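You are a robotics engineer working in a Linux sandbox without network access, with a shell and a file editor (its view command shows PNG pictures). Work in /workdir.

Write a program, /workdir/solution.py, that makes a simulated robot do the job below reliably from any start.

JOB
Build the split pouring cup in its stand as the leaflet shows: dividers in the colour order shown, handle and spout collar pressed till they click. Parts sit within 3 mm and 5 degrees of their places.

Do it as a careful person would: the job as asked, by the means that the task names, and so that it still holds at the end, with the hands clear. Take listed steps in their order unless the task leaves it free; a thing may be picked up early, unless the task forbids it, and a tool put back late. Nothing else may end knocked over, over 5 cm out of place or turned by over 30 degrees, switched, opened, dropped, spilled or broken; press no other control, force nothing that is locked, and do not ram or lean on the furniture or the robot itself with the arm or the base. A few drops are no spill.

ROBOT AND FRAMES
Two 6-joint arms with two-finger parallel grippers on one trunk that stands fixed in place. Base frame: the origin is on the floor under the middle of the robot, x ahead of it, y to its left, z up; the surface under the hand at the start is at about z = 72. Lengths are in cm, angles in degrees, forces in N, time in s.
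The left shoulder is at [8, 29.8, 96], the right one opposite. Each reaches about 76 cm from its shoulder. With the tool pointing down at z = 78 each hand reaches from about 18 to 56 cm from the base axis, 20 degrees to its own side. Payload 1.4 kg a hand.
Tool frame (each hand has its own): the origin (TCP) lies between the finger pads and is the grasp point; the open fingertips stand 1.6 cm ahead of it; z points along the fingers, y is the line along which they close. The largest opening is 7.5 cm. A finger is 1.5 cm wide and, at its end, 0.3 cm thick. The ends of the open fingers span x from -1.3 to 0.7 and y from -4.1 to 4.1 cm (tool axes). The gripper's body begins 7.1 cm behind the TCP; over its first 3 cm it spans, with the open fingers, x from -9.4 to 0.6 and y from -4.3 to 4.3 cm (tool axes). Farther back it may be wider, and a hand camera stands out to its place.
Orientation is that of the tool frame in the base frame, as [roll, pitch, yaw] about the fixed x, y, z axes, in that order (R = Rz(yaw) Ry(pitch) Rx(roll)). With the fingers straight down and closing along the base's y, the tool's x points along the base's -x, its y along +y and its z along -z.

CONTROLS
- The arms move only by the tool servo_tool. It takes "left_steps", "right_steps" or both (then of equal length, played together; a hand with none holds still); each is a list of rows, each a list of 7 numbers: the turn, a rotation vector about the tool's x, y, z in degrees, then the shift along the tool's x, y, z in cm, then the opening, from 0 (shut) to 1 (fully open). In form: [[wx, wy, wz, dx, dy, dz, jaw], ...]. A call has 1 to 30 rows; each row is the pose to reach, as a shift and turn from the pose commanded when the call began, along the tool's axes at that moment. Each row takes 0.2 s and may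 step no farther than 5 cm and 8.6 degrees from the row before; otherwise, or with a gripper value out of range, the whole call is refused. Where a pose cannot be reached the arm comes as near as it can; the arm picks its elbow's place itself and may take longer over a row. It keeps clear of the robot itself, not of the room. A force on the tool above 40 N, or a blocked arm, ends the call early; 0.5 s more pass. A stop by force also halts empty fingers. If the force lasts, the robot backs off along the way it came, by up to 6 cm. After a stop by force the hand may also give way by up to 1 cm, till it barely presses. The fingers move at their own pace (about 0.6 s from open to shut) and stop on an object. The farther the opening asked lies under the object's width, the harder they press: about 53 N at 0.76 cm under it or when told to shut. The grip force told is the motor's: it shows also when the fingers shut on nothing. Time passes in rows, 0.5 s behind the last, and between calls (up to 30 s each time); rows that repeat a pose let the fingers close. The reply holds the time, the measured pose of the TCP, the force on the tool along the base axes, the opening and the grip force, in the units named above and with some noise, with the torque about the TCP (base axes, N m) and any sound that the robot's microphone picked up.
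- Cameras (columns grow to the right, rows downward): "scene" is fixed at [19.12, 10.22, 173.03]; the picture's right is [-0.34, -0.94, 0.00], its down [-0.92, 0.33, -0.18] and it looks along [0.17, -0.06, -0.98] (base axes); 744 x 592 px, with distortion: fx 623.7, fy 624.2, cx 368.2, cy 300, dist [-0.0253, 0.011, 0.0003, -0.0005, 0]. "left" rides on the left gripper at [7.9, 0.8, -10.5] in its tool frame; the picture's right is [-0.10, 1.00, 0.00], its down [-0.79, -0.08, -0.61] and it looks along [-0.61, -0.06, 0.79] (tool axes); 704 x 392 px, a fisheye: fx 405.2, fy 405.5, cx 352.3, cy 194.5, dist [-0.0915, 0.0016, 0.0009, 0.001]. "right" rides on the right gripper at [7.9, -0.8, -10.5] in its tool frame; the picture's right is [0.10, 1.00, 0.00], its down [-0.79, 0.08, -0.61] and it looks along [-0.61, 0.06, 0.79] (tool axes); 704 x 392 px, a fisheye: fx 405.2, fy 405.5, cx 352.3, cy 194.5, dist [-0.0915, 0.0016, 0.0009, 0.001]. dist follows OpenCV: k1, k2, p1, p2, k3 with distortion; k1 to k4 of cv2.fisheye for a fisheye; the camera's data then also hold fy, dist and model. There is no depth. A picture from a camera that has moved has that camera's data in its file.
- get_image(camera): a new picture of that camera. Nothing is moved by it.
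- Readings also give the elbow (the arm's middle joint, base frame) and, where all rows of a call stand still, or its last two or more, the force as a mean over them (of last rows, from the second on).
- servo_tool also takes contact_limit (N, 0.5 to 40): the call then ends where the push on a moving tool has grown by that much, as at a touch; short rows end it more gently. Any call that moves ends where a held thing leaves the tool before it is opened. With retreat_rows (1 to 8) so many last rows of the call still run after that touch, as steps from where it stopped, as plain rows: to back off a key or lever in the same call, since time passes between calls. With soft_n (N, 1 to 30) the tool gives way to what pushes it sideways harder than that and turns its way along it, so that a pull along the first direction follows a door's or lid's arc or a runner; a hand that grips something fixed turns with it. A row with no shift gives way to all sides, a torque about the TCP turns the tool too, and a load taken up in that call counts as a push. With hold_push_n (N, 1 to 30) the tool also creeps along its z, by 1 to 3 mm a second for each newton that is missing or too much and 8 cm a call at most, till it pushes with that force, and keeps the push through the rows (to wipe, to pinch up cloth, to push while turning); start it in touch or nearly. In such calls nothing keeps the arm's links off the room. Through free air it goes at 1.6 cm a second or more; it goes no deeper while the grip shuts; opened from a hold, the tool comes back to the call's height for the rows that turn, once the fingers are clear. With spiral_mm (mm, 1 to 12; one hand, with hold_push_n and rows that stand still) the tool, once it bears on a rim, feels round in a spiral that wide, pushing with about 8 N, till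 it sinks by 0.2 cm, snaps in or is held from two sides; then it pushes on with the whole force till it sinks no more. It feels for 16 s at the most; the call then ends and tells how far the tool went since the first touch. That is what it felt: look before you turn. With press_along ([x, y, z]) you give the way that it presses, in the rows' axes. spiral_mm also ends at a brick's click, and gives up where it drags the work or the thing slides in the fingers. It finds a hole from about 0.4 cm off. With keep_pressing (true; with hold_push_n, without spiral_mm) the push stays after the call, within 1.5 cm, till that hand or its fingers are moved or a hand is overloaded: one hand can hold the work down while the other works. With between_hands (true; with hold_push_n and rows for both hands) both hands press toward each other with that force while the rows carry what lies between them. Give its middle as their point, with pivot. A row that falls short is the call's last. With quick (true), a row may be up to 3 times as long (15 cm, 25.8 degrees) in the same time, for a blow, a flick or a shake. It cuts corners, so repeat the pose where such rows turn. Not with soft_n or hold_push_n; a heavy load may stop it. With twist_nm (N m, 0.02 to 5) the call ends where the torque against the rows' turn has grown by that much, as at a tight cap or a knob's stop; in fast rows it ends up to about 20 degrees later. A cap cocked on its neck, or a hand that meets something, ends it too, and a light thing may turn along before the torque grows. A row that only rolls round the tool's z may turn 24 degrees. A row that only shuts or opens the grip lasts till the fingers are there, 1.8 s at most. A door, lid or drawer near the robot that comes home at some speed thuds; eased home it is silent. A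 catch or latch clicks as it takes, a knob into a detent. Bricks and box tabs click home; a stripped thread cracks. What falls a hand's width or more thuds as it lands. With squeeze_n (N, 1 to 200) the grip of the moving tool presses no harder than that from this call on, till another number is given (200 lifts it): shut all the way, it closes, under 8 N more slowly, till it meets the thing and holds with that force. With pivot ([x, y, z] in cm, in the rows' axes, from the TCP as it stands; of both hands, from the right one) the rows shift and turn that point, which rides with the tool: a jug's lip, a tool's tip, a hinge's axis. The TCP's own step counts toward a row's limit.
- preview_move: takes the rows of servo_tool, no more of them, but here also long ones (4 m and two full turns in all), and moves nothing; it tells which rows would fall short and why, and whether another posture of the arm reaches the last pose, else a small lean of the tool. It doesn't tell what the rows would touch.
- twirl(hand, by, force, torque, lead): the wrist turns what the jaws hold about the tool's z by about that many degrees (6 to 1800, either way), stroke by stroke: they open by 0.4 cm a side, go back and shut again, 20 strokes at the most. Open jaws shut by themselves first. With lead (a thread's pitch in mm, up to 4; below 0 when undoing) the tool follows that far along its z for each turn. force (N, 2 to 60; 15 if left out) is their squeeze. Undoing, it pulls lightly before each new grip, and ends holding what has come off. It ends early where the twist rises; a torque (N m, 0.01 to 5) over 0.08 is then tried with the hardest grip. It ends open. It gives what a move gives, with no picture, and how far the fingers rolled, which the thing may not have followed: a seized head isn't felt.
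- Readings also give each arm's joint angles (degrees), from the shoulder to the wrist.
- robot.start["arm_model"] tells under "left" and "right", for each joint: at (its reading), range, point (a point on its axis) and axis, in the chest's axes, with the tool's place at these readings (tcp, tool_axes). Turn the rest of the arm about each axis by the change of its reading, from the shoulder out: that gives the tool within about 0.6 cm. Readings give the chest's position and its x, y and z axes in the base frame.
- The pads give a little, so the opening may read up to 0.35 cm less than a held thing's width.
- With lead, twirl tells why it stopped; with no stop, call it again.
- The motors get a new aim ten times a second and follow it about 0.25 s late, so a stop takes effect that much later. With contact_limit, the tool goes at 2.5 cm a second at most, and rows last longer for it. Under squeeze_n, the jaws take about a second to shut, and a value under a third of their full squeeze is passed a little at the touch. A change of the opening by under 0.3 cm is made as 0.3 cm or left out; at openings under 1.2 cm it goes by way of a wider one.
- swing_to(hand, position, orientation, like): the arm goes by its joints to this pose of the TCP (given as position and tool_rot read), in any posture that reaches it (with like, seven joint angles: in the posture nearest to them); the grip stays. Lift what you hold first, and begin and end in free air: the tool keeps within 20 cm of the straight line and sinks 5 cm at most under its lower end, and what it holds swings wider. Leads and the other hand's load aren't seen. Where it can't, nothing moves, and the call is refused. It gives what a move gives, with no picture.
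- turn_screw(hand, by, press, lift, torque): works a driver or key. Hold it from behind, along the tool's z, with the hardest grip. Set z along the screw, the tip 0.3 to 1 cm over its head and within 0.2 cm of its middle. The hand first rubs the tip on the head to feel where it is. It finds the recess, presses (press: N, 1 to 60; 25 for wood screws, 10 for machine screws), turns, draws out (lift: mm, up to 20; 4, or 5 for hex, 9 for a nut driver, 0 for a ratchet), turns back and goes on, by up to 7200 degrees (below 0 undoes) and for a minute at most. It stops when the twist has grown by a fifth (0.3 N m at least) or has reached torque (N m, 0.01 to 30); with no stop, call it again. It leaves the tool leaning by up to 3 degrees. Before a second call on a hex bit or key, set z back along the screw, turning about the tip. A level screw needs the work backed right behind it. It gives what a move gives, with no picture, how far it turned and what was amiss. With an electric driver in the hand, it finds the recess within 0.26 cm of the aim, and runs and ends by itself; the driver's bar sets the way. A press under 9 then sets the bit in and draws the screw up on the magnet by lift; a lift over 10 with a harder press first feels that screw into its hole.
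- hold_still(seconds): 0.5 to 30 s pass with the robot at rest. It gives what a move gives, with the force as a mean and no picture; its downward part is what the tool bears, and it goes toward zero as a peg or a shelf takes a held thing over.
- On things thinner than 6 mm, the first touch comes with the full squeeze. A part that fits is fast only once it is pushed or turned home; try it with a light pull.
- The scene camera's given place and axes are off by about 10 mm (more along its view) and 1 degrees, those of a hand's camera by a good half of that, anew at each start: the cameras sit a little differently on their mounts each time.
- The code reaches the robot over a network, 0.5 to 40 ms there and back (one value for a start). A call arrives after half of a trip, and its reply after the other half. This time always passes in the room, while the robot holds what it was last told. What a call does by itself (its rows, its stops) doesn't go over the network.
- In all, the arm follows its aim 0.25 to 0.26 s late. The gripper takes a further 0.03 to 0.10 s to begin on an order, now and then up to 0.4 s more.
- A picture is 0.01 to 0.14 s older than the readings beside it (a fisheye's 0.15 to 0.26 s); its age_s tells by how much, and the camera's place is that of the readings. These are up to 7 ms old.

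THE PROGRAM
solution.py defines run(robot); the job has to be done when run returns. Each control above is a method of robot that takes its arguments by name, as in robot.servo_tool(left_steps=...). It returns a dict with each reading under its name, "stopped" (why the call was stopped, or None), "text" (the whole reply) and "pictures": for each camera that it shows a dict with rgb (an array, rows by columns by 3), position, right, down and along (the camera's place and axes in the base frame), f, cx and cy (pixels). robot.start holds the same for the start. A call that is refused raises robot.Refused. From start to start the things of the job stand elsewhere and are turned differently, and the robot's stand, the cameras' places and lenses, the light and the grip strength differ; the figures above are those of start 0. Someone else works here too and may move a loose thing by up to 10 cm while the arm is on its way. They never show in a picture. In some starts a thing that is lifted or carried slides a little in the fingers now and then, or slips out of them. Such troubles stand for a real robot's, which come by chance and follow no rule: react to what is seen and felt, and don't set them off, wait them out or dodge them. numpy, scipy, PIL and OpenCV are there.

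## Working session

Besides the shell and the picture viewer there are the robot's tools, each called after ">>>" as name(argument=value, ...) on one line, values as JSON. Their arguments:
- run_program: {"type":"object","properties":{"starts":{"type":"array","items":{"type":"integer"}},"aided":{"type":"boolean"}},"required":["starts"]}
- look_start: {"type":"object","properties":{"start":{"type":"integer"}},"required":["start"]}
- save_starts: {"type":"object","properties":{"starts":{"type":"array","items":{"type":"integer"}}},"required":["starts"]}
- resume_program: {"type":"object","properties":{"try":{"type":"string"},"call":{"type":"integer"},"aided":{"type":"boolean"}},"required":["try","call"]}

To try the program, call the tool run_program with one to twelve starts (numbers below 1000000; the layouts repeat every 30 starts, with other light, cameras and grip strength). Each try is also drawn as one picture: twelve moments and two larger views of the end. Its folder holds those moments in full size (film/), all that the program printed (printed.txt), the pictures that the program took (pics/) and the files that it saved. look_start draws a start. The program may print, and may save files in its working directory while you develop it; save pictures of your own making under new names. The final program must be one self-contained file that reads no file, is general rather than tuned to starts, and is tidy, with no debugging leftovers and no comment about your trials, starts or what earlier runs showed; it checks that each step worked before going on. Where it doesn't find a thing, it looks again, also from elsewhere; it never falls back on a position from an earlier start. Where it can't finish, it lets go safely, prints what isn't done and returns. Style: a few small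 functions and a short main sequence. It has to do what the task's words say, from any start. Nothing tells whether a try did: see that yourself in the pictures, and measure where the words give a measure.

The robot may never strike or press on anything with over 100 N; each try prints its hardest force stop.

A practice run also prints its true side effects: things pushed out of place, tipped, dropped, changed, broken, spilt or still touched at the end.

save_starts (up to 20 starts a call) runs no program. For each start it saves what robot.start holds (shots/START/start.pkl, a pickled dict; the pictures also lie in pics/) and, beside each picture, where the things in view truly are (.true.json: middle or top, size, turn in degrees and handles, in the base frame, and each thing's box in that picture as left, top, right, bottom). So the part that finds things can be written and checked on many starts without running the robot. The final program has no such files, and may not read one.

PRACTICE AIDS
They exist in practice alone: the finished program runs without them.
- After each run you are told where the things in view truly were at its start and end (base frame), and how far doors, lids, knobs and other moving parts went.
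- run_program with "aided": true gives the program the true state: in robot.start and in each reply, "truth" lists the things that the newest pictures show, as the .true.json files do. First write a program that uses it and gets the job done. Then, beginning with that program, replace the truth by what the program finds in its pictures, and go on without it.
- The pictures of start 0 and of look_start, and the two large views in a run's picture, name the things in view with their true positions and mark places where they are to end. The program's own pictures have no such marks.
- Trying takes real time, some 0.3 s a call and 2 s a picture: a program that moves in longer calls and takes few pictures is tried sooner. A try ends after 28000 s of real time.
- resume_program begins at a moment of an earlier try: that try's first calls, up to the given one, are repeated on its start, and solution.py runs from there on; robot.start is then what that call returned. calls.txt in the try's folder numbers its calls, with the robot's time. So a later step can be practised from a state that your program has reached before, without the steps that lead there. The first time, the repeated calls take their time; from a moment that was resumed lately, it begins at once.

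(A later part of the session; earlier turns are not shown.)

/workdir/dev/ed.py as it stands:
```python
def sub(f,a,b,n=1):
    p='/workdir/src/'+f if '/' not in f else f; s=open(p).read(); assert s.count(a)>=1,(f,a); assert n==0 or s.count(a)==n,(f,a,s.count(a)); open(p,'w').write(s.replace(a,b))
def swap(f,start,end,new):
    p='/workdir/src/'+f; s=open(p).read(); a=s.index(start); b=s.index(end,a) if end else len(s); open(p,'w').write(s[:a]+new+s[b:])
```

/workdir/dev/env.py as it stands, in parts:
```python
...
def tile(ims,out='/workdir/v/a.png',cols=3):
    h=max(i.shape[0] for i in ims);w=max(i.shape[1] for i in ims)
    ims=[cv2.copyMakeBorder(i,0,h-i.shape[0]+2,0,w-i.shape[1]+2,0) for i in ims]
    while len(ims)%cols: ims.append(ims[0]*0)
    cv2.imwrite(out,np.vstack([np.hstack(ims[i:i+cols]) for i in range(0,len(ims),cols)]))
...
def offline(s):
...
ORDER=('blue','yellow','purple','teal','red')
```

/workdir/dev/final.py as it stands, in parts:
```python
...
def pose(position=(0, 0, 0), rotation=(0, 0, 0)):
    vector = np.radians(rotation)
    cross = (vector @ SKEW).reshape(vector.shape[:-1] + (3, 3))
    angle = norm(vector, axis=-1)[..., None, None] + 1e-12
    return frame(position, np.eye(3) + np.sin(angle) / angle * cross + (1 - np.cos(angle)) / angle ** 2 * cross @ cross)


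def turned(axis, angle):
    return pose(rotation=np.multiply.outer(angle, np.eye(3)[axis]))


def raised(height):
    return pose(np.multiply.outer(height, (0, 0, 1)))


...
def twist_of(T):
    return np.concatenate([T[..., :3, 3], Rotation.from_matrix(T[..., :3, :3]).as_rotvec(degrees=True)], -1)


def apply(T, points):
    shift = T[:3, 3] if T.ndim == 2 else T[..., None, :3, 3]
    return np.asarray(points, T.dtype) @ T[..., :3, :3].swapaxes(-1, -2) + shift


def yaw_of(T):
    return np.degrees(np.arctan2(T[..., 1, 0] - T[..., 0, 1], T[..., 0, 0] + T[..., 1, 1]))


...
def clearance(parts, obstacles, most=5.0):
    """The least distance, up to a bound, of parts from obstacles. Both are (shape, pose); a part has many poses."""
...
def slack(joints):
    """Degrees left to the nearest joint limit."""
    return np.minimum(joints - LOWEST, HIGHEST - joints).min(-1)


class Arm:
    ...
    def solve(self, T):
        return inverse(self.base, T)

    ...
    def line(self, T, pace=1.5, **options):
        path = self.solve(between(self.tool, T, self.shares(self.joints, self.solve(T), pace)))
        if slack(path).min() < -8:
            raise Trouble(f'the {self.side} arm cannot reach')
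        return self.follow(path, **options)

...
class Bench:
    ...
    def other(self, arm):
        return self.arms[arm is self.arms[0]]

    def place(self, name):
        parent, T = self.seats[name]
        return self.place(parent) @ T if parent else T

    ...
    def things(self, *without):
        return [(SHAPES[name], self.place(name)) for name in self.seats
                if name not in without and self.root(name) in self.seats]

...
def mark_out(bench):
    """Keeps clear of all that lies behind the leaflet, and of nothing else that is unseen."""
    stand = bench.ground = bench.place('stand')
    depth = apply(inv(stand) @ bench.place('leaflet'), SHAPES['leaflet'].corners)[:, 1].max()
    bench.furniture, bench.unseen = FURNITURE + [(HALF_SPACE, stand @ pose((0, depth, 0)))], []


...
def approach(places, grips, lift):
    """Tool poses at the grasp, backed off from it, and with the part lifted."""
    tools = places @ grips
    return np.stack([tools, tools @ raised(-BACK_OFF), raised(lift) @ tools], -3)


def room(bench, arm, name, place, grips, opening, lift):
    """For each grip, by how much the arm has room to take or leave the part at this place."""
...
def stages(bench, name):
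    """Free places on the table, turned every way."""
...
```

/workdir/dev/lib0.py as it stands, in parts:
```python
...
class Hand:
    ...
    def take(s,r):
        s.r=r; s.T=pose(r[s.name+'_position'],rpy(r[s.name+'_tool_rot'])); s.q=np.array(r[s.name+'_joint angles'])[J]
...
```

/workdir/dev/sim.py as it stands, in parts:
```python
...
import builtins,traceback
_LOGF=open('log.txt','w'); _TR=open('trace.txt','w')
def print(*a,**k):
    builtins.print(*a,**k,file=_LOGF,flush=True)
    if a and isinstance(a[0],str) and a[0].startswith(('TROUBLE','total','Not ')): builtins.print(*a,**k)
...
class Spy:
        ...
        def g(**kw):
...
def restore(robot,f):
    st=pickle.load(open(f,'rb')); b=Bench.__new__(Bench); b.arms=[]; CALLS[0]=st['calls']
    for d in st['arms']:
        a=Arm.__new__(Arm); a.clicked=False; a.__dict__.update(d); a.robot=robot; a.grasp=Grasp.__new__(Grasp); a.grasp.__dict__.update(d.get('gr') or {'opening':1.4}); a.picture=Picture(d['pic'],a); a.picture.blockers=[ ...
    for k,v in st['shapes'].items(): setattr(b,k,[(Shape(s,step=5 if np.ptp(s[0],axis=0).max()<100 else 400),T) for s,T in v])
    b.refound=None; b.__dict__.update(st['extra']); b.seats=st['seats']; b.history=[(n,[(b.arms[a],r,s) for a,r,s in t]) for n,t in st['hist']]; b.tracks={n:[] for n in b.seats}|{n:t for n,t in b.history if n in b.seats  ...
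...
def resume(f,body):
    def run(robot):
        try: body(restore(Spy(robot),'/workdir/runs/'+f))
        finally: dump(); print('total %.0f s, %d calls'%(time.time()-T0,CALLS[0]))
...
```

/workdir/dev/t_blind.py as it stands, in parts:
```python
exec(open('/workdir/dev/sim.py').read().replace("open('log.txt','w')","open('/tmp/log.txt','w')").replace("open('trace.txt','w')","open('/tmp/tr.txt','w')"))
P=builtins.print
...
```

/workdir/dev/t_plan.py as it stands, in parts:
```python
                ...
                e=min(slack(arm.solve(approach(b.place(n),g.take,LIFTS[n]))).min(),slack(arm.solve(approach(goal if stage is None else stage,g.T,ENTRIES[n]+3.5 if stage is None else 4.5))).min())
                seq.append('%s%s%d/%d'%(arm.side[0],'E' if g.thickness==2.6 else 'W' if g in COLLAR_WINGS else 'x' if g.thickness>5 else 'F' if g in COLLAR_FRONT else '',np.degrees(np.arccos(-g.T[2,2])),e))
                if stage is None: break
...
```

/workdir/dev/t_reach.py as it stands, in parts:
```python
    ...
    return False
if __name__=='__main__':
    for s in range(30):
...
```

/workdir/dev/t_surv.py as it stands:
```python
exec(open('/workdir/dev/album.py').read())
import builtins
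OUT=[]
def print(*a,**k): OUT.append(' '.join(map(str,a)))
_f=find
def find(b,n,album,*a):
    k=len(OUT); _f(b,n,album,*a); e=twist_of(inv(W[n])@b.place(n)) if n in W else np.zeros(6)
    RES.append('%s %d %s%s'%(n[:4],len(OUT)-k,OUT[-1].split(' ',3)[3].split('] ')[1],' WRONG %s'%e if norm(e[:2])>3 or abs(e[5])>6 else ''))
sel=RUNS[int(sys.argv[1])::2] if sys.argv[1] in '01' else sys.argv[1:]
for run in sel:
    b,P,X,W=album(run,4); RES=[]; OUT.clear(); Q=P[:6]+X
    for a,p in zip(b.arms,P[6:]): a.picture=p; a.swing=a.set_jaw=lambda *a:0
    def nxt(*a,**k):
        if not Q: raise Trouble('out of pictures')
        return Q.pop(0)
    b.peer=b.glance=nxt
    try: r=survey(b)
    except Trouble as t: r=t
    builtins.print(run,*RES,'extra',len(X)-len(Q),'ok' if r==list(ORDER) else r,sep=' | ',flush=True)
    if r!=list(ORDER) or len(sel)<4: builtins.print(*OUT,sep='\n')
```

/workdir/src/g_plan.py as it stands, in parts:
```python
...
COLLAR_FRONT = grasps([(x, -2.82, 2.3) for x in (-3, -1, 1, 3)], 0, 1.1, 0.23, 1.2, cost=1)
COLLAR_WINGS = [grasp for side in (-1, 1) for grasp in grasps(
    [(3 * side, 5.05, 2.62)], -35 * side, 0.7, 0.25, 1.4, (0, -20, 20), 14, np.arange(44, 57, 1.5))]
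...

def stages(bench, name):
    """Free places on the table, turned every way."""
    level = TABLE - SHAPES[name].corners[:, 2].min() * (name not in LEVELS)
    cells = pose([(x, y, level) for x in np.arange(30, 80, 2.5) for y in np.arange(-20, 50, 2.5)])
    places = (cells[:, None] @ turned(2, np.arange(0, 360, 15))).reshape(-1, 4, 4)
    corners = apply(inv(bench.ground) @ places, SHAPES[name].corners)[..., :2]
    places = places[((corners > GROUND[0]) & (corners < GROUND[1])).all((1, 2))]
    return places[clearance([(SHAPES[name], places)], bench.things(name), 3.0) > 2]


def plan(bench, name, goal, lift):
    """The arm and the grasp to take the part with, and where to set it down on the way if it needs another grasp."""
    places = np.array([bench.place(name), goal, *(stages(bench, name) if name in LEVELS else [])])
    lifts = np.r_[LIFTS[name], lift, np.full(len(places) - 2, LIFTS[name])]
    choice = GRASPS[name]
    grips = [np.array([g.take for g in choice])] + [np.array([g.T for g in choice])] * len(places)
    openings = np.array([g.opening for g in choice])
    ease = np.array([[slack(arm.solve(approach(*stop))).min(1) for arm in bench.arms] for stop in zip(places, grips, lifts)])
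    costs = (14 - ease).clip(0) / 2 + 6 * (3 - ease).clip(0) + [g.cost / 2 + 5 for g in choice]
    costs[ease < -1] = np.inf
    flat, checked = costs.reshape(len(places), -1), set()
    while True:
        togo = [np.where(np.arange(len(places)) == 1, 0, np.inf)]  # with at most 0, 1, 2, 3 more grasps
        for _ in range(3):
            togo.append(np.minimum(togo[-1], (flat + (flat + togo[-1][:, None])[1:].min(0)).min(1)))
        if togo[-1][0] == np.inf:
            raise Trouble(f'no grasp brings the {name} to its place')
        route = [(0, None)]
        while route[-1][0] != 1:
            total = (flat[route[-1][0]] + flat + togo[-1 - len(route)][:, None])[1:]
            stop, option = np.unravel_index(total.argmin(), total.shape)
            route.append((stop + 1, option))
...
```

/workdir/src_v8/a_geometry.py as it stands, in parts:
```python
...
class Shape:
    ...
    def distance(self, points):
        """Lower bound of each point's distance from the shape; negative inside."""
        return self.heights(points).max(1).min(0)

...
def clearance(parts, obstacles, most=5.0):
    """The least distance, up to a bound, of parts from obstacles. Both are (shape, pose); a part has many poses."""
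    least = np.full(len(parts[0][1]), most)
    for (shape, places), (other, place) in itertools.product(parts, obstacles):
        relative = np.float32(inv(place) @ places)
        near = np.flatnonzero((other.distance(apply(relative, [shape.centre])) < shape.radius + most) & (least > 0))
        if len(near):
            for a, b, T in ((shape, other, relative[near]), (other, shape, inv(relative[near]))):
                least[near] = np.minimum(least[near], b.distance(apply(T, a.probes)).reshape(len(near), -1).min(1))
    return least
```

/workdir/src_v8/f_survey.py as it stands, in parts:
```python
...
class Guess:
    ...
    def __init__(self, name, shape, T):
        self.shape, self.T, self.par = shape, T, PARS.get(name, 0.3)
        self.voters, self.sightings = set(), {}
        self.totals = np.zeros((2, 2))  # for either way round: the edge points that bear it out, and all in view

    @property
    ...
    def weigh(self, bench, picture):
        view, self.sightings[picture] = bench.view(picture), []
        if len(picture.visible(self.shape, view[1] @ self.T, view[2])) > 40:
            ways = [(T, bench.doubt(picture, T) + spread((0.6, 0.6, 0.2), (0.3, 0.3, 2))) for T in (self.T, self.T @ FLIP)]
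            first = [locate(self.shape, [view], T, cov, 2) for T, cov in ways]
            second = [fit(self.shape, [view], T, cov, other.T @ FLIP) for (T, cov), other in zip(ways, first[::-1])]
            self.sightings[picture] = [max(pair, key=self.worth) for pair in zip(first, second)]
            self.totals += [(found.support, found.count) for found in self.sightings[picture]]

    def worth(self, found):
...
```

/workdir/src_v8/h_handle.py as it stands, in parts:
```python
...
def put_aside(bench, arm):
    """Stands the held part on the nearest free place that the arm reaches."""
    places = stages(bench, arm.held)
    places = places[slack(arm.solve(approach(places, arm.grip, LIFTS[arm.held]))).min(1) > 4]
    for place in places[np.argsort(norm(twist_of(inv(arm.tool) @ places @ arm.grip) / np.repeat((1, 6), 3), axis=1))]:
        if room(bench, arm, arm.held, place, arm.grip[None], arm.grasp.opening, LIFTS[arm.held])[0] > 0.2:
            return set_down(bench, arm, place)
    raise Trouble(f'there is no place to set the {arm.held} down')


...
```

View /workdir/v/a.png

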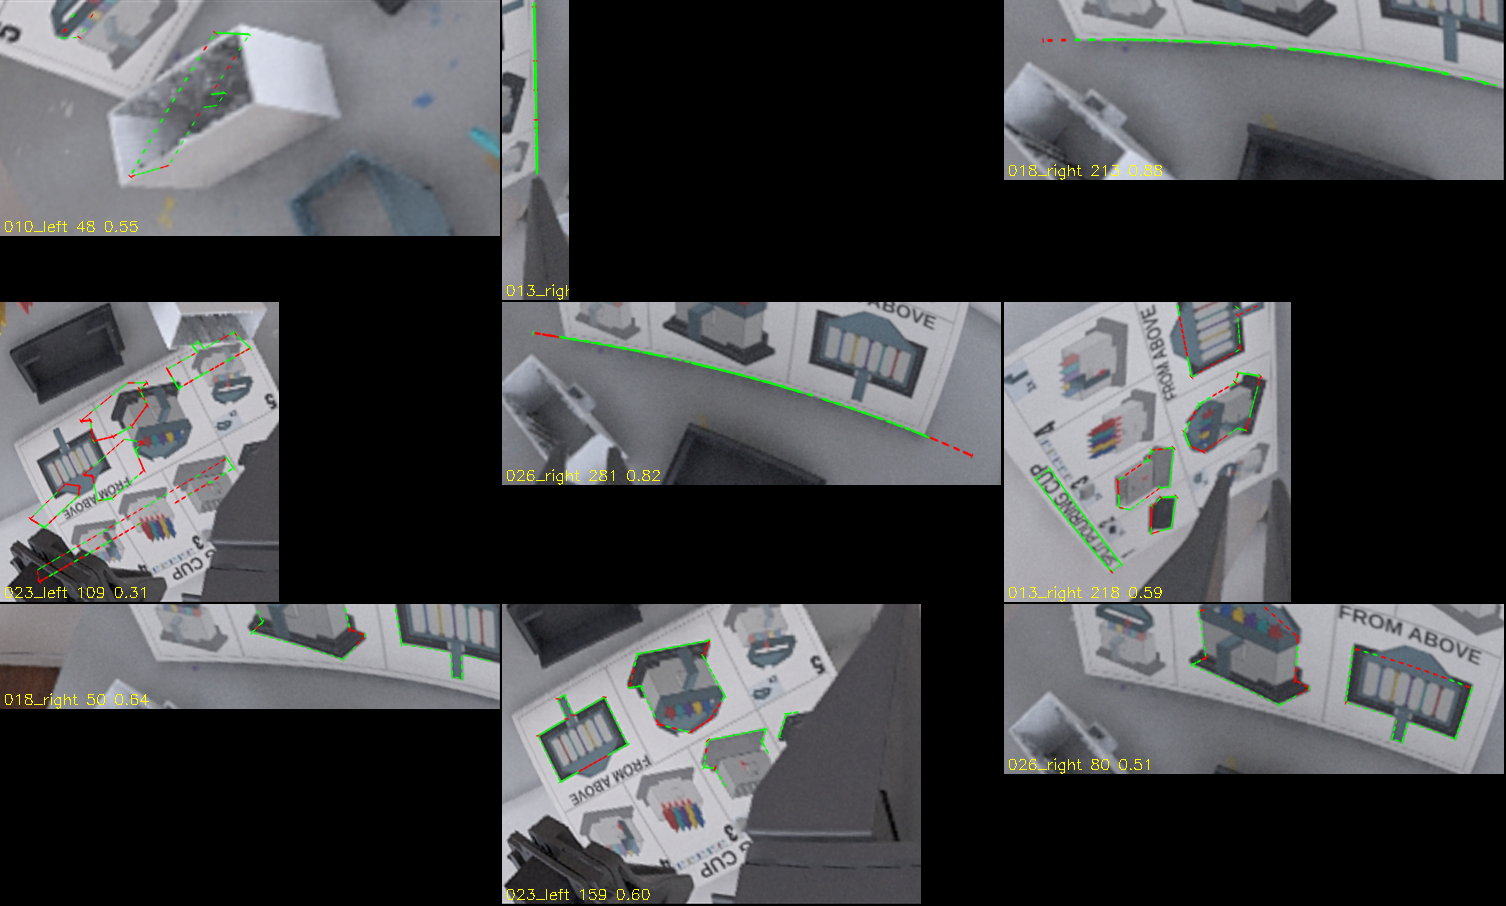

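```bash
cd /workdir; cat > /tmp/e2.py <<'E'
exec(open('/workdir/dev/ed.py').read())
sub('f_survey.py','''        self.voters, self.sightings = set(), {}
''','''        self.voters, self.sightings = set(), {}
        self.possible = np.array([[1], [name != 'leaflet']])  # the leaflet faces the parts
''')
sub('f_survey.py','''            self.totals += [(found.support, found.count) for found in self.sightings[picture]]
''','''            self.totals += self.possible * [(found.support, found.count) for found in self.sightings[picture]]
''')
E
python /tmp/e2.py; (OMP_NUM_THREADS=1 python dev/t_surv.py 059_start202 > /tmp/s202.txt 2>&1 &) ; cat > dev/t_why4.py <<'E'
exec(open('/workdir/dev/sim.py').read().replace("open('log.txt','w')","open('/tmp/log.txt','w')").replace("open('trace.txt','w')","open('/tmp/tr.txt','w')"))
P=builtins.print
b=restore(None,'/workdir/runs/'+sys.argv[1]); name=sys.argv[2]
for n in b.seats:
    if not b.seats[n][0]: P(n,twist_of(b.place(n)))
ch=GRASPS[name]
def desc(g): return 'p%s yaw%4d lean%3d sw%3d'%(g.T[:2,3].round(1),np.degrees(np.arctan2(g.T[1,1],g.T[0,1])),np.degrees(np.arccos(-g.T[2,2])),yaw_of(g.take@inv(g.T)))
def options(place,take,lift):
    out=[]
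    for arm in b.arms:
        grips=np.array([g.take if take else g.T for g in ch]); ease=slack(arm.solve(approach(place,grips,lift))).min(1)
        for k in np.flatnonzero(ease>-1):
            out.append((arm.side,k,ease[k],room(b,arm,name,place,grips[k][None],ch[k].opening,lift)[0]))
    return out
o=options(b.place(name),True,4.5); P(len(o),'reachable',sum(x[3]>0 for x in o),'with room')
for s,k,e,r in sorted(o,key=lambda x:-x[3])[:25]: P(s,desc(ch[k]),'ease %.0f room %.2f'%(e,r))
st=stages(b,name); P(len(st),'stages',sorted({tuple(T[:2,3]) for T in st})[:60])
goal=b.place('stand')@BODY_SEAT if name=='body' else b.place('body')@COLLAR_SEAT
o=options(goal,False,ENTRIES[name]+3.5); P('goal',len(o),'reachable',sum(x[3]>0 for x in o),'with room')
E
OMP_NUM_THREADS=1 python dev/t_why4.py 059_start208/ck21_trouble.pkl body | sed 's/np.float64//g' | cut -c1-900
```

```text
holder [  45.62   -1.82   71.88   -0.     -0.   -127.77]
leaflet [  64.2   -12.78   72.13   -0.     -0.   -133.63]
collar [64.3  15.07 72.17  0.    0.    6.25]
body [68.44  3.09 72.07  0.    0.   39.94]
stand [  55.78   -8.32   72.42   -0.     -0.   -135.1 ]
185 reachable 44 with room
right p[-3.6  0. ] yaw  90 lean 52 sw  0 ease 14 room 0.87
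right p[-3.6  0. ] yaw  90 lean 56 sw  0 ease 24 room 0.80
right p[-3.6  0. ] yaw  90 lean 60 sw  0 ease 32 room 0.80
right p[-3.7  0. ] yaw  90 lean 64 sw  0 ease 38 room 0.71
right p[-3.7  0. ] yaw  90 lean 68 sw  0 ease 40 room 0.59
left p[-5.9 -0.2] yaw   0 lean 50 sw  0 ease 12 room 0.55
left p[-5.9 -0.2] yaw   0 lean 55 sw  0 ease 25 room 0.54
left p[-5.9 -0.2] yaw   0 lean 58 sw  0 ease 31 room 0.54
right p[-4.1  0. ] yaw  90 lean 50 sw-14 ease 14 room 0.47
right p[-4.1  0. ] yaw  90 lean 55 sw 14 ease 13 room 0.45
right p[-4.1  0. ] yaw  90 lean 58 sw-14 ease 33 room 0.45
right p[-4.1  0. ] yaw  90 lean 58 sw 14 ease 20 room 0.45
right p[-4.2  0. ] yaw  90 lean 61 sw-14 ease 38 room 0.44
right p[-4.1  0. ] yaw  90 lean 55 sw-14 ease 27 room 0.43
right p[-4.2  0. ] yaw  90 lean 64 sw-14 ease 42 room 0.43
right p[-4.2  0. ] yaw  90 lean 67 sw-14 ease 39 room 0.43
left p[-5.9  1.4] yaw   0 lean 58 sw-25 ease 0 room 0.42
left p[-5.9 -0.1] yaw   0 lean 61 sw  0 ease 36 room 0.41
left p[-4.2  0. ] yaw  90 lean 70 sw-14 ease 6 room 0.40
right p[-4.2  0. ] yaw  90 lean 70 sw-14 ease 33 room 0.40
left p[5.9 1.4] yaw   0 lean 55 sw 25 ease 3 room 0.39
left p[5.9 1.4] yaw   0 lean 58 sw 25 ease 14 room 0.35
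left p[-5.9 -0.2] yaw   0 lean 55 sw-13 ease 8 room 0.34
left p[-5.9 -0.2] yaw   0 lean 58 sw-13 ease 16 room 0.33
left p[-5.9 -0.1] yaw   0 lean 61 sw-13 ease 22 room 0.33
42 stages [((65.0), (2.5)), ((65.0), (5.0)), ((67.5), (2.5)), ((67.5), (5.0)), ((70.0), (2.5)), ((70.0), (5.0)), ((70.0), (25.0)), ((72.5), (5.0)), ((72.5), (7.5)), ((75.0), (7.5)), ((77.5), (10.0)), ((77.5), (12.5))]
goal 423 reachable 128 with room
```

```bash
cd /workdir; ls runs/059_start208/pics | head -60 | tr '\n' ' '; cat dev/pics.py
```

```text
000_left.json 000_left.png 000_right.json 000_right.png 000_scene.json 000_scene.png 009_left.json 009_left.png 012_right.json 012_right.png 014_left.json 014_left.png 018_right.json 018_right.png 021_left.json 021_left.png 023_right.json 023_right.png 028_left.json 028_left.png 031_left.json 031_left.png 034_left.json 034_left.png 038_right.json 038_right.png 042_left.json 042_left.png 045_left.json 045_left.png 050_right.json 050_right.png 053_right.json 053_right.png 057_left.json 057_left.png 062_left.json 062_left.png 065_right.json 065_right.png 067_right.json 067_right.png 072_left.json 072_left.png 076_right.json 076_right.png import sys,glob,cv2,numpy as np
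d=sys.argv[1]; fs=[f for f in sorted(glob.glob('/workdir/runs/%s/pics/*.png'%d)) if 'scene' not in f][int(sys.argv[2]):int(sys.argv[3])]; ims=[]
for f in fs:
    im=cv2.resize(cv2.imread(f),None,fx=.75,fy=.75,interpolation=cv2.INTER_AREA); cv2.putText(im,f.split('/')[-1][:-4],(3,15),0,.5,(0,255,255),1); ims.append(im)
while len(ims)%3: ims.append(ims[0]*0)
cv2.imwrite('/workdir/v/%s.png'%(sys.argv[4] if len(sys.argv)>4 else 'a'),np.vstack([np.hstack(ims[i:i+3]) for i in range(0,len(ims),3)]))
```

```bash
cd /workdir; cat /tmp/s202.txt | cut -c1-200; cat > dev/t_top.py <<'E'
exec(open('/workdir/dev/sim.py').read().replace("open('log.txt','w')","open('/tmp/log.txt','w')").replace("open('trace.txt','w')","open('/tmp/tr.txt','w')"))
def top(b,name,S=7):
    im=np.full((95*S,95*S,3),255,np.uint8); px=lambda p:np.int32(np.c_[(55-p[:,1])*S,(100-p[:,0])*S])
    (x0,y0),(x1,y1)=GROUND; cv2.polylines(im,[px(apply(b.ground,[(x0,y0,0),(x1,y0,0),(x1,y1,0),(x0,y1,0)]))],True,(0,160,0),1)
    for n in b.seats:
        for s in SHAPES[n].solids: cv2.polylines(im,[cv2.convexHull(px(apply(b.place(n),s)))],True,(0,0,0),1)
    st=stages(b,name)
    for T in st: a=px(apply(T,[(0,0,0),(1,0,0)])); cv2.line(im,tuple(a[0]),tuple(a[1]),(0,0,255),1)
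    for a in b.arms:
        for r in (60,72): cv2.circle(im,tuple(px(a.base[None])[0]),r*S,(255,128,0),1)
    return im
if __name__=='__main__' and len(sys.argv)>2:
    b=restore(None,'/workdir/runs/'+sys.argv[1]); im=top(b,sys.argv[2])
    sc=cv2.imread('/workdir/runs/'+sys.argv[1].split('/')[0]+'/pics/000_scene.png'); tile([im,sc],cols=2)
E
OMP_NUM_THREADS=1 python dev/t_top.py 059_start208/ck21_trouble.pkl body
```

```text
(no output)
```

View /workdir/v/a.png

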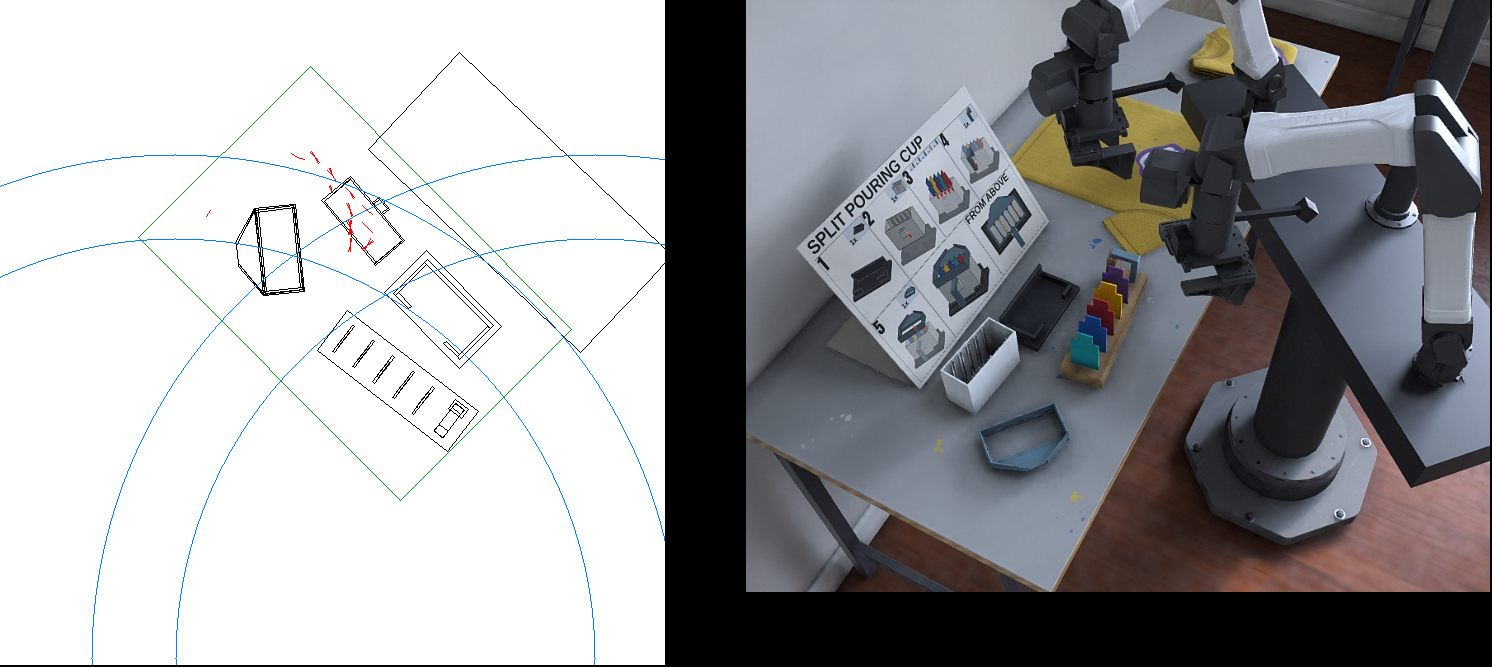

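```bash
cd /workdir; cat /tmp/s202.txt | cut -c1-200; cat dev/t_far.py | head -30; grep -h "not where\|found body\|found collar" runs/04[67]*/log.txt runs/05[39]*/log.txt | grep -c "not where"; grep -c "^found" runs/04[67]*/log.txt runs/05[39]*/log.txt | grep -v ":5" | tr '\n' ' '
```

```text
exec(open('/workdir/dev/env.py').read())
rnd=np.random.default_rng(1)
for s,name,sd in ((23,'body',1.),(11,'body',1.),(17,'body',1.5),(9,'body',2),(11,'collar',1.),(9,'collar',3.)):
    b=offline(s); T=b.place(name); out=''; t0=time.time()
    if name=='collar':
        b.put('body',BODY_SEAT,'stand'); b.put('handle',HANDLE_SEAT,'body')
        for c,g in zip(ORDER,GROOVES): b.put(c,g,'body')
    goal=b.place('stand')@BODY_SEAT if name=='body' else b.place('body')@COLLAR_SEAT
    for k in range(8):
        b.put(name,pose((*rnd.normal(0,sd,2),0))@T@turned(2,rnd.normal(0,3)))
        try: a,g,st=plan(b,name,goal,ENTRIES[name]+3.5); out+=' %s%.0f'%(a.side[0],slack(a.solve(approach(b.place(name),g.take,4.5))).min())
        except Trouble: out+=' X'
    print(s,name,out,'%.1f s'%((time.time()-t0)/8),flush=True)
12
runs/046_start122/log.txt:6 runs/046_start124/log.txt:6 runs/046_start126/log.txt:6 runs/046_start135/log.txt:6 runs/047_start137/log.txt:6 runs/047_start138/log.txt:3 runs/047_start141/log.txt:8 runs/047_start144/log.txt:6 runs/053_start141/log.txt:6 runs/053_start160/log.txt:7 runs/053_start173/log.txt:3 runs/053_start178/log.txt:7 runs/059_start202/log.txt:3 
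```

```bash
cd /workdir; for f in runs/04[67]*/log.txt runs/05[39]*/log.txt; do n=$(grep -c "^found" $f); if [ $n -gt 5 ]; then echo $f; grep "^found" $f | tail -n +6 | while read a b c; do grep "^found $b" $f | tr '\n' ' '; echo; done | sort -u; fi; done | cut -c1-200; OMP_NUM_THREADS=1 timeout 560 python dev/t_surv.py 059_start202 2>&1 | cut -c1-250 | head -3
```

```text
runs/046_start122/log.txt
found collar [ 56.94  26.17  71.62   0.     0.   -18.41] found collar [ 60.5   20.4   71.76   0.     0.   -20.87] 
runs/046_start124/log.txt
found collar [57.36 24.24 72.1   0.    0.   84.73] found collar [63.51 20.52 72.03  0.    0.   89.72] 
runs/046_start126/log.txt
found holder [  47.4     6.51   72.11   -0.     -0.   -133.2 ] found holder [  47.46    6.45   71.88   -0.     -0.   -133.37] 
runs/046_start135/log.txt
found body [65.99 17.23 71.36  0.    0.   52.91] found body [ 62.58   8.96  71.99   0.     0.   -51.25] 
runs/047_start137/log.txt
found body [  78.42   18.48   71.63   -0.     -0.   -137.52] found body [  68.2    34.57   71.86   -0.     -0.   -119.25] 
runs/047_start141/log.txt
found holder [  42.34    2.85   71.99   -0.     -0.   -135.4 ] found holder [  43.63    2.03   71.98   -0.     -0.   -136.69] found holder [  43.58    1.8    71.95   -0.     -0.   -136.5 ] 
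found stand [  52.55  -11.43   71.67   -0.     -0.   -135.57] found stand [  52.62  -12.81   71.82   -0.     -0.   -136.3 ] 
runs/047_start144/log.txt
found body [ 74.19  18.41  71.79   0.     0.   -26.19] found body [ 70.12  14.19  71.85   0.     0.   -25.25] 
runs/053_start141/log.txt
found body [ 64.17   0.64  72.05   0.     0.   122.25] found body [ 72.77   5.1   72.16   0.     0.   120.34] 
runs/053_start160/log.txt
found body [63.25 33.14 71.46  0.    0.   29.65] found body [ 51.81  19.15  71.88   0.     0.   -14.72] 
found collar [48.53 39.53 71.21  0.    0.   93.  ] found collar [51.08 31.29 71.76  0.    0.   94.17] 
runs/053_start178/log.txt
found holder [  44.83   -0.54   72.08   -0.     -0.   -127.11] found holder [  45.87   -1.25   71.64   -0.     -0.   -128.28] found holder [  45.79   -0.74   71.85   -0.     -0.   -128.26] 
059_start202 | hold 3 (2, 184) | leaf 5 (2, 359) WRONG [   0.19    2.16    0.71   -0.     -0.   -179.54] | coll 2 (2, 366) | body 2 (2, 89) | stan 3 (2, 305) | extra | 0 | ok
holder 0 8 [375, 45] (1, 184)
holder 1 8 [375, 45, 283, 142] (1, 184)
```

```bash
cd /workdir; cat > /tmp/e3.py <<'E'
exec(open('/workdir/dev/ed.py').read())
swap('g_plan.py','def stages(bench, name):','def plan(','''def stages(bench, name):
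    """Free places on the table, turned every way, and how much room each leaves."""
    shape = SHAPES[name]
    x, y, yaw = np.random.default_rng(0).uniform((*GROUND[0], 0), (*GROUND[1], 360), (30000, 3)).T
    places = pose(np.c_[x, y, 0 * x]) @ turned(2, yaw)
    corners = apply(places, shape.corners)[..., :2]
    places = bench.ground @ places[((corners > GROUND[0]) & (corners < GROUND[1])).all((1, 2))]
    places[:, 2, 3] = TABLE - shape.corners[:, 2].min() * (name not in LEVELS)
    spare = clearance([(shape, places)], bench.things(name), 2.5)
    return places[spare > 1][:1200], spare[spare > 1][:1200]


''')
sub('g_plan.py','''    places = np.array([bench.place(name), goal, *(stages(bench, name) if name in LEVELS else [])])
''','''    places, spare = stages(bench, name) if name in LEVELS else ([], [])
    places, crowding = np.array([bench.place(name), goal, *places]), 2 * (2.5 - np.r_[2.5, 2.5, spare])
''')
sub('g_plan.py','''[g.cost / 2 + 5 for g in choice]
''','''[g.cost / 2 + 5 for g in choice] + crowding[:, None, None]
''')
sub('g_plan.py','''# with at most 0, 1, 2, 3 more grasps
        for _ in range(3):''','''# with at most 0, 1, 2... more grasps
        for _ in range(4):''')
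sub('h_handle.py','''    places = stages(bench, arm.held)
''','''    places = stages(bench, arm.held)[0]
''')
E
python /tmp/e3.py; cat > dev/t_mc.py <<'E'
exec(open('/workdir/dev/env.py').read())
def desc(arm,g,place,to,lift):
    e=min(slack(arm.solve(approach(place,g.take,4.5))).min(),slack(arm.solve(approach(to,g.T,lift))).min())
    return '%s%s%d/%d'%(arm.side[0],'E' if g.thickness==2.6 else 'W' if g in COLLAR_WINGS else 'x' if g.thickness>5 else 'F' if g in COLLAR_FRONT else '',np.degrees(np.arccos(-g.T[2,2])),e)
def simulate(b,n,t,seat):
    goal=b.place(t)@seat; seq=[]
    try:
        for _ in range(7):
            arm,g,stage=plan(b,n,goal,ENTRIES[n]+3.5); seq.append(desc(arm,g,b.place(n),goal if stage is None else stage,ENTRIES[n]+3.5 if stage is None else 4.5))
            if stage is None: break
            b.put(n,stage@pose((*rnd.normal(0,.3,2),0),(0,0,rnd.normal(0,1.5))))
        else: seq.append('LOOP')
    except Trouble: seq.append('FAIL')
    b.put(n,seat,t); return '>'.join(seq)
def setup(s,moved_):
    b=offline(s)
    for n in ('body','collar','holder','stand','leaflet'): b.put(n,pose((*rnd.normal(0,.4,2),0))@b.place(n)@turned(2,rnd.normal(0,.7)))
    mark_out(b)
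    while moved_:
        a=rnd.uniform(0,6.283); T=pose(rnd.uniform(6,10)*np.array([np.cos(a),np.sin(a),0]))@b.place(moved_)@turned(2,rnd.normal(0,3))
        c=apply(inv(b.ground)@T,SHAPES[moved_].corners)[:,:2]
        if clearance([(SHAPES[moved_],T[None])],b.things(moved_))[0]>.5 and (c>np.array(GROUND[0])-2).all() and (c<np.array(GROUND[1])+2).all(): b.put(moved_,T); break
    return b
if __name__=='__main__':
  for s in eval(sys.argv[1]):
    out=[]; t0=time.time()
    for k,mv in enumerate(eval(sys.argv[2])):
        rnd=np.random.default_rng(s*10+k); b=setup(s,mv); r=simulate(b,'body','stand',BODY_SEAT)
        b.put('handle',HANDLE_SEAT,'body')
        for c,g in zip(ORDER,GROOVES): b.put(c,g,'body')
        out.append(r+(' c:'+simulate(b,'collar','body',COLLAR_SEAT) if mv!='body' else ''))
    print(s,' | '.join(out),'%.0fs'%(time.time()-t0),flush=True)
E
export OMP_NUM_THREADS=1; timeout 570 python dev/t_mc.py "range(0,30,2)" "[None]" > /tmp/mc0.txt & timeout 570 python dev/t_mc.py "range(1,30,2)" "[None]" > /tmp/mc1.txt; wait; sort -n /tmp/mc0.txt /tmp/mc1.txt
```

```text
0 l32/22>r20/22 c:l12/23>r8/15 18s
1 l40/20 c:l20/14 8s
2 l40/8 c:l36/21 7s
3 l36/13 c:l12/20>l32/13 11s
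4 l58/13>lx48/17>l36/12 c:l16/17>l40/14 20s
5 rx40/24 c:l44/20 7s
6 l58/17>l45/15 c:l32/12>l36/3 15s
7 l45/7 c:l32/22 7s
8 lx36/15>l32/20 c:l32/19 11s
9 l64/11>rx60/16 c:lW44/15>l44/14 20s
10 lx24/19>l40/22 c:l8/14>l40/16 33s
11 l61/3 c:lW54/6>l32/17>l52/9 16s
12 lx36/13>l36/16 c:l40/22 11s
13 rx64/13 c:l32/20 8s
14 rx60/7 c:l28/16 7s
15 lx50/16>l24/17 c:l20/13 12s
16 lx44/15>l20/20 c:l24/13>l28/14 17s
17 l61/11>l36/19 c:l40/9 11s
18 l40/9 c:l32/23 6s
19 l28/7>l28/15 c:l20/14>l32/13 14s
20 lx52/10>l40/11 c:l8/11>l32/22 16s
21 lx48/15>rx44/22 c:l20/9>l44/7 16s
23 l61/9 c:lF48/13 6s
25 l28/17 c:l20/19 7s
27 lx55/15>l32/18 c:l12/14>l32/19 15s
29 l45/9>r20/7 c:l32/18 12s
```

```bash
cd /workdir; export OMP_NUM_THREADS=1; free -g | head -2; timeout -s INT 100 python dev/t_mc.py "[22]" "[None]" 2>&1 | tail -12
```

```text
               total        used        free      shared  buff/cache   available
Mem:               3           0           3           0           0           3
22 lx56/11>l44/17 c:l8/12>l40/11 22s
```

```bash
cd /workdir; cat > /tmp/e4.py <<'E'
exec(open('/workdir/dev/ed.py').read())
sub('a_geometry.py','''        near = np.flatnonzero((other.distance(apply(relative, [shape.centre])) < shape.radius + most) & (least > 0))
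        if len(near):
''','''        close = np.flatnonzero((other.distance(apply(relative, [shape.centre])) < shape.radius + most) & (least > 0))
        for near in (close[k:k + 300] for k in range(0, len(close), 300)):
''')
E
python /tmp/e4.py; export OMP_NUM_THREADS=1; (timeout 1500 python dev/t_mc.py "[22,24,26,28,8,10,12,14,16,18,20,0,2,4,6]" "[None,None,'body','body','body','collar','collar']" > /tmp/mc0.txt 2>&1 &) ; (timeout 1500 python dev/t_mc.py "[9,11,17,23,1,3,5,7,13,15,19,21,25,27,29]" "[None,None,'body','body','body','collar','collar']" > /tmp/mc1.txt 2>&1 &); sleep 560; cat /tmp/mc0.txt /tmp/mc1.txt
```

```text
22 lx56/11>l44/17 c:l8/12>l40/11 | lx60/17>l44/15 c:l8/14>l44/20 | lx76/9>l45/14 | lx64/17>l44/16 | lx61/16>l50/26 | lx60/15>l45/13 c:lF48/20>l44/13 | lx56/15>l45/13 c:l20/11>l40/14 90s
24 lx56/15>l40/21 c:l8/17>l32/13 | lx52/18>l36/15 c:l8/16>l32/15 | lx70/14>l40/14 | l61/17 | l58/15 | l61/15 c:l8/22>l32/14 | lx56/22>l36/19 c:l28/16>l32/14 60s
26 l28/17 c:l8/23>l24/14 | l28/19 c:l8/22>l24/16 | l40/11 | l45/3 | l45/7 | l28/17 c:l8/14>l24/15 | l32/22 c:l8/22>l24/13 90s
28 rx52/11>r40/14 c:lF32/23>l40/12 | l50/13>r40/20 c:lF32/18>l48/18 | l64/4>l20/16>r20/3 | l55/3>r40/12 | l64/12>lx16/12>r20/13 | l50/15>r40/8 c:lF40/18>l48/14 | l50/10>r24/3 c:lF36/23>l40/17 106s
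8 lx36/15>l32/20 c:l32/19 | lx36/21>l32/11 c:l32/15 | l32/17 | l40/9 | r45/13 | lx36/23>l32/23 c:l32/22 | lx32/19>l32/20 c:l32/18 54s
10 lx24/19>l40/22 c:l8/14>l40/16 | lx24/19>l40/21 c:l8/17>l40/15 | lx12/18>l40/16 | lx40/22>l40/19 | lx36/18>l36/12 | lx28/22>l40/20 c:l8/16>l40/16 | lx24/15>l36/12 c:l8/14>l40/19 142s
9 l64/11>rx60/16 c:lW44/15>l44/14 | l61/15>rx60/18 c:lW44/16>l40/13 | rx48/18 | l64/6>rx56/14 | l67/16>rx52/16 | l64/17>l40/24 c:lW44/16>l40/11 | l58/13>l40/24 c:lW53/14>l40/14 98s
11 l61/3 c:lW54/6>l32/17>l52/9 | l61/4 c:lW54/8>l32/23>l52/11 | l67/15 | l67/3 | l61/9 | lx76/13>l61/10 c:FAIL | l61/7 c:l48/17>lF40/22>l52/10 63s
17 l61/11>l36/19 c:l40/9 | l64/14>l40/14 c:l40/4 | FAIL | l58/18>l36/17 | FAIL | l64/15>l32/18 c:l40/3 | l61/10>l32/20 c:l40/31 46s
23 l61/9 c:lF48/13 | l61/11 c:lF48/14 | l58/17 | l61/17 | l61/13 | lx67/2>l24/14 c:l36/21>l24/8 | l61/7 c:lF48/15 45s
1 l40/20 c:l20/14 | lx32/15>l24/15 c:l20/19 | l28/7 | l32/14 | lx44/24>l24/14 | l40/19 c:l36/24 | l40/19 c:l28/13 46s
3 l36/13 c:l12/20>l32/13 | rx56/11 c:l12/16>l32/21 | l28/16 | l58/16>l32/14 | l61/12>l32/20 | l32/5 c:l12/18>l36/14 | rx56/12 c:l8/14>l32/16 68s
5 rx40/24 c:l44/20 | rx36/15 c:l44/25 | rx56/11 | rx32/15 | l40/22 | rx36/14 c:l44/20 | rx36/14 c:l44/23 36s
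7 l45/7 c:l32/22 | rx58/4 c:l32/23 | l64/13>l36/21 | l67/16>l36/20 | l45/16 | l50/16 c:l36/17 | l45/13 c:l36/22 52s
13 rx64/13 c:l32/20 | rx64/13 c:l32/22 | l55/20>l36/21 | l32/25 | l64/12>l32/20 | rx64/13 c:l32/18 | rx64/15 c:l36/18 42s
```

```bash
cd /workdir; pkill -f t_mc.py; cat > dev/t_elb.py <<'E'
exec(open('/workdir/dev/t_mc.py').read().split("if __name__")[0])
rnd=np.random.default_rng(0)
def desc(arm,g,place,to,lift):
    return '%s%s%d/%d,%d'%(arm.side[0],'E' if g.thickness==2.6 else 'W' if g in COLLAR_WINGS else 'x' if g.thickness>5 else 'F' if g in COLLAR_FRONT else '',np.degrees(np.arccos(-g.T[2,2])),arm.solve(place@g.take)[2],arm.solve(raised(np.array([0,max(lift-3,0)]))@to@g.T)[:,2].min())
for s in eval(sys.argv[1]):
    b=offline(s); print(s,b.place('stand')[:2,3].round(),*[n[:2]+':'+simulate(b,n,t,seat) for n,t,seat in [('body','stand',BODY_SEAT)]+[(c,'body',g) for c,g in zip(ORDER,GROOVES)]+[('handle','body',HANDLE_SEAT),('collar','body',COLLAR_SEAT)]],flush=True)
E
export OMP_NUM_THREADS=1; timeout 570 python dev/t_elb.py "range(0,30,2)" > /tmp/mc0.txt & timeout 570 python dev/t_elb.py "range(1,30,2)" > /tmp/mc1.txt; wait; sort -n /tmp/mc0.txt /tmp/mc1.txt
```

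```text
0 [46. -5.] bo:l36/64,127>r20/115,91 bl:l26/116,55 ye:l26/125,56 pu:l26/128,57 te:l26/111,58 re:l26/121,58 ha:l12/114,65 co:l12/58,78>l20/79,54
1 [53.  2.] bo:l40/53,76 bl:l32/114,55 ye:l30/123,54 pu:l30/126,57 te:l28/103,55 re:l28/116,57 ha:l16/113,64 co:l20/68,50
2 [56.  6.] bo:l40/43,86 bl:l36/122,54 ye:l34/128,53 pu:l32/128,53 te:l32/112,57 re:l30/120,55 ha:l16/110,55 co:l36/85,58
3 [49. -8.] bo:l36/52,70 bl:l36/111,54 ye:l36/115,55 pu:l36/116,56 te:l36/107,57 re:l36/114,57 ha:l20/93,58 co:l12/55,77>l32/75,51
4 [56. -1.] bo:l45/51,49>lx56/43,52>l36/54,49 bl:l42/102,54 ye:l40/110,53 pu:l40/114,56 te:l38/90,54 re:l38/103,56 ha:l24/97,57 co:l16/56,75>l32/68,53
5 [ 49. -15.] bo:rx40/59,119 bl:l46/117,54 ye:l46/124,55 pu:l46/126,54 te:l46/112,54 re:l46/121,53 ha:r12/100,80 co:l44/86,57
6 [60.  2.] bo:l61/53,44>l40/51,49 bl:l46/107,52 ye:l44/113,52 pu:l42/113,52 te:l42/97,56 re:l40/104,54 ha:l28/96,58 co:l32/49,64>l36/58,58
7 [53. -5.] bo:l50/47,89 bl:l38/123,53 ye:l38/130,55 pu:l36/130,52 te:l36/116,54 re:l36/125,55 ha:l20/112,53 co:l32/75,56
8 [49. -8.] bo:lx32/53,53>l32/61,57 bl:l36/101,54 ye:l36/115,55 pu:l36/121,56 te:l36/92,57 re:l36/109,57 ha:l20/109,58 co:l32/72,51
9 [56. -8.] bo:l64/48,57>rx60/49,115 bl:l46/117,44 ye:l48/122,53 pu:l48/122,55 te:l46/115,52 re:l46/119,53 ha:l32/100,56 co:l32/48,67>lF24/49,65>l44/58,58
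10 [66.  9.] bo:lx24/54,58>l40/79,57 bl:l46/114,54 ye:l48/101,55 pu:l50/94,55 te:l52/126,55 re:l54/115,54 ha:l32/54,51 co:l8/82,74>l40/79,52
11 [63. -8.] bo:l61/37,40 bl:l64/130,50 ye:rE54/129,61 pu:rE46/130,52 te:l60/126,51 re:l60/127,54 ha:l44/104,51 co:lW54/37,49>l28/77,49>rF48/45,84
12 [66. 12.] bo:lx40/57,70>l36/58,51 bl:l44/126,54 ye:l46/116,56 pu:l46/108,52 te:l48/134,53 re:l50/126,53 ha:l32/81,58 co:l40/119,57
13 [53. -5.] bo:rx64/46,126 bl:l38/107,53 ye:l38/114,55 pu:l36/113,52 te:l36/100,54 re:l36/109,55 ha:l20/91,53 co:l32/80,56
14 [53. -5.] bo:rx60/38,122 bl:l38/112,53 ye:l38/121,55 pu:l36/121,52 te:l36/104,54 re:l36/115,55 ha:l20/103,53 co:l32/87,56
15 [49. -1.] bo:lx50/50,103>l24/62,58 bl:l28/116,54 ye:l28/119,57 pu:l26/117,54 te:l26/110,56 re:l26/116,57 ha:l12/97,62 co:l20/83,54
16 [53.  2.] bo:lx48/54,91>l20/65,56 bl:l32/112,55 ye:l30/120,54 pu:l30/124,57 te:l28/101,55 re:l28/113,57 ha:l16/110,64 co:l24/47,78>l28/80,51
17 [60.  2.] bo:l64/47,51>l45/53,53 bl:l46/123,53 ye:l44/132,53 pu:l42/134,52 te:l42/112,56 re:l40/123,55 ha:l28/122,58 co:l16/50,57>l36/64,58
18 [53. -5.] bo:l40/51,70 bl:l38/110,53 ye:l38/120,55 pu:l36/122,52 te:l36/101,54 re:l36/114,55 ha:l20/105,53 co:l32/103,56
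19 [53.  2.] bo:l28/55,78>l28/87,57 bl:l32/114,55 ye:l30/116,54 pu:l30/116,57 te:l28/106,55 re:l28/112,57 ha:l16/96,64 co:l24/57,78>l28/81,51
20 [56. -1.] bo:lx52/46,64>l58/46,44>l32/49,58 bl:l42/107,54 ye:l40/115,53 pu:l40/118,56 te:l38/95,54 re:l38/108,56 ha:l24/101,57 co:l8/57,60>l32/64,53
21 [ 53. -12.] bo:lx48/59,53>rx40/49,107 bl:l48/120,56 ye:l46/123,52 pu:l46/124,53 te:l46/114,54 re:l46/121,54 ha:l32/107,59 co:l16/46,64>l44/66,57
22 [56. -8.] bo:lx56/45,75>l44/68,50 bl:l50/129,56 ye:l48/127,53 pu:l48/125,55 te:l46/124,52 re:l46/126,53 ha:l32/102,56 co:l12/58,68>l44/71,58
23 [56.  6.] bo:l61/41,95 bl:l36/133,54 ye:l34/135,53 pu:l32/134,53 te:l32/125,57 re:l30/129,55 ha:l16/114,55 co:lF48/48,55
24 [56. -1.] bo:lx52/46,55>l36/55,49 bl:l42/124,55 ye:l40/130,53 pu:l40/132,57 te:l38/115,54 re:l38/124,57 ha:l24/114,58 co:l8/53,80>l32/78,54
25 [49. -1.] bo:l28/52,67 bl:l28/122,54 ye:l28/119,57 pu:l26/114,54 te:l26/119,56 re:l26/119,57 ha:l12/91,62 co:l20/60,54
26 [49. -1.] bo:l28/51,67 bl:l28/123,54 ye:l28/131,57 pu:l26/131,54 te:l26/116,56 re:l26/125,57 ha:l12/115,62 co:l8/75,79>l24/76,52
27 [53. -5.] bo:lx55/52,49>l36/47,70 bl:l38/118,53 ye:l38/126,55 pu:l36/126,52 te:l36/111,54 re:l36/120,55 ha:l20/107,53 co:l12/49,72>l32/77,56
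28 [56. -8.] bo:l50/48,128>r40/71,75 bl:l50/112,56 ye:rE36/102,56 pu:l44/106,44 te:l44/103,46 re:l46/109,53 ha:l32/86,56 co:lF32/55,47>l44/52,58
29 [53. -5.] bo:l45/48,136>r20/56,69 bl:l38/109,53 ye:l38/113,55 pu:l36/111,52 te:l36/104,54 re:l36/109,55 ha:l20/86,53 co:l32/100,56
```

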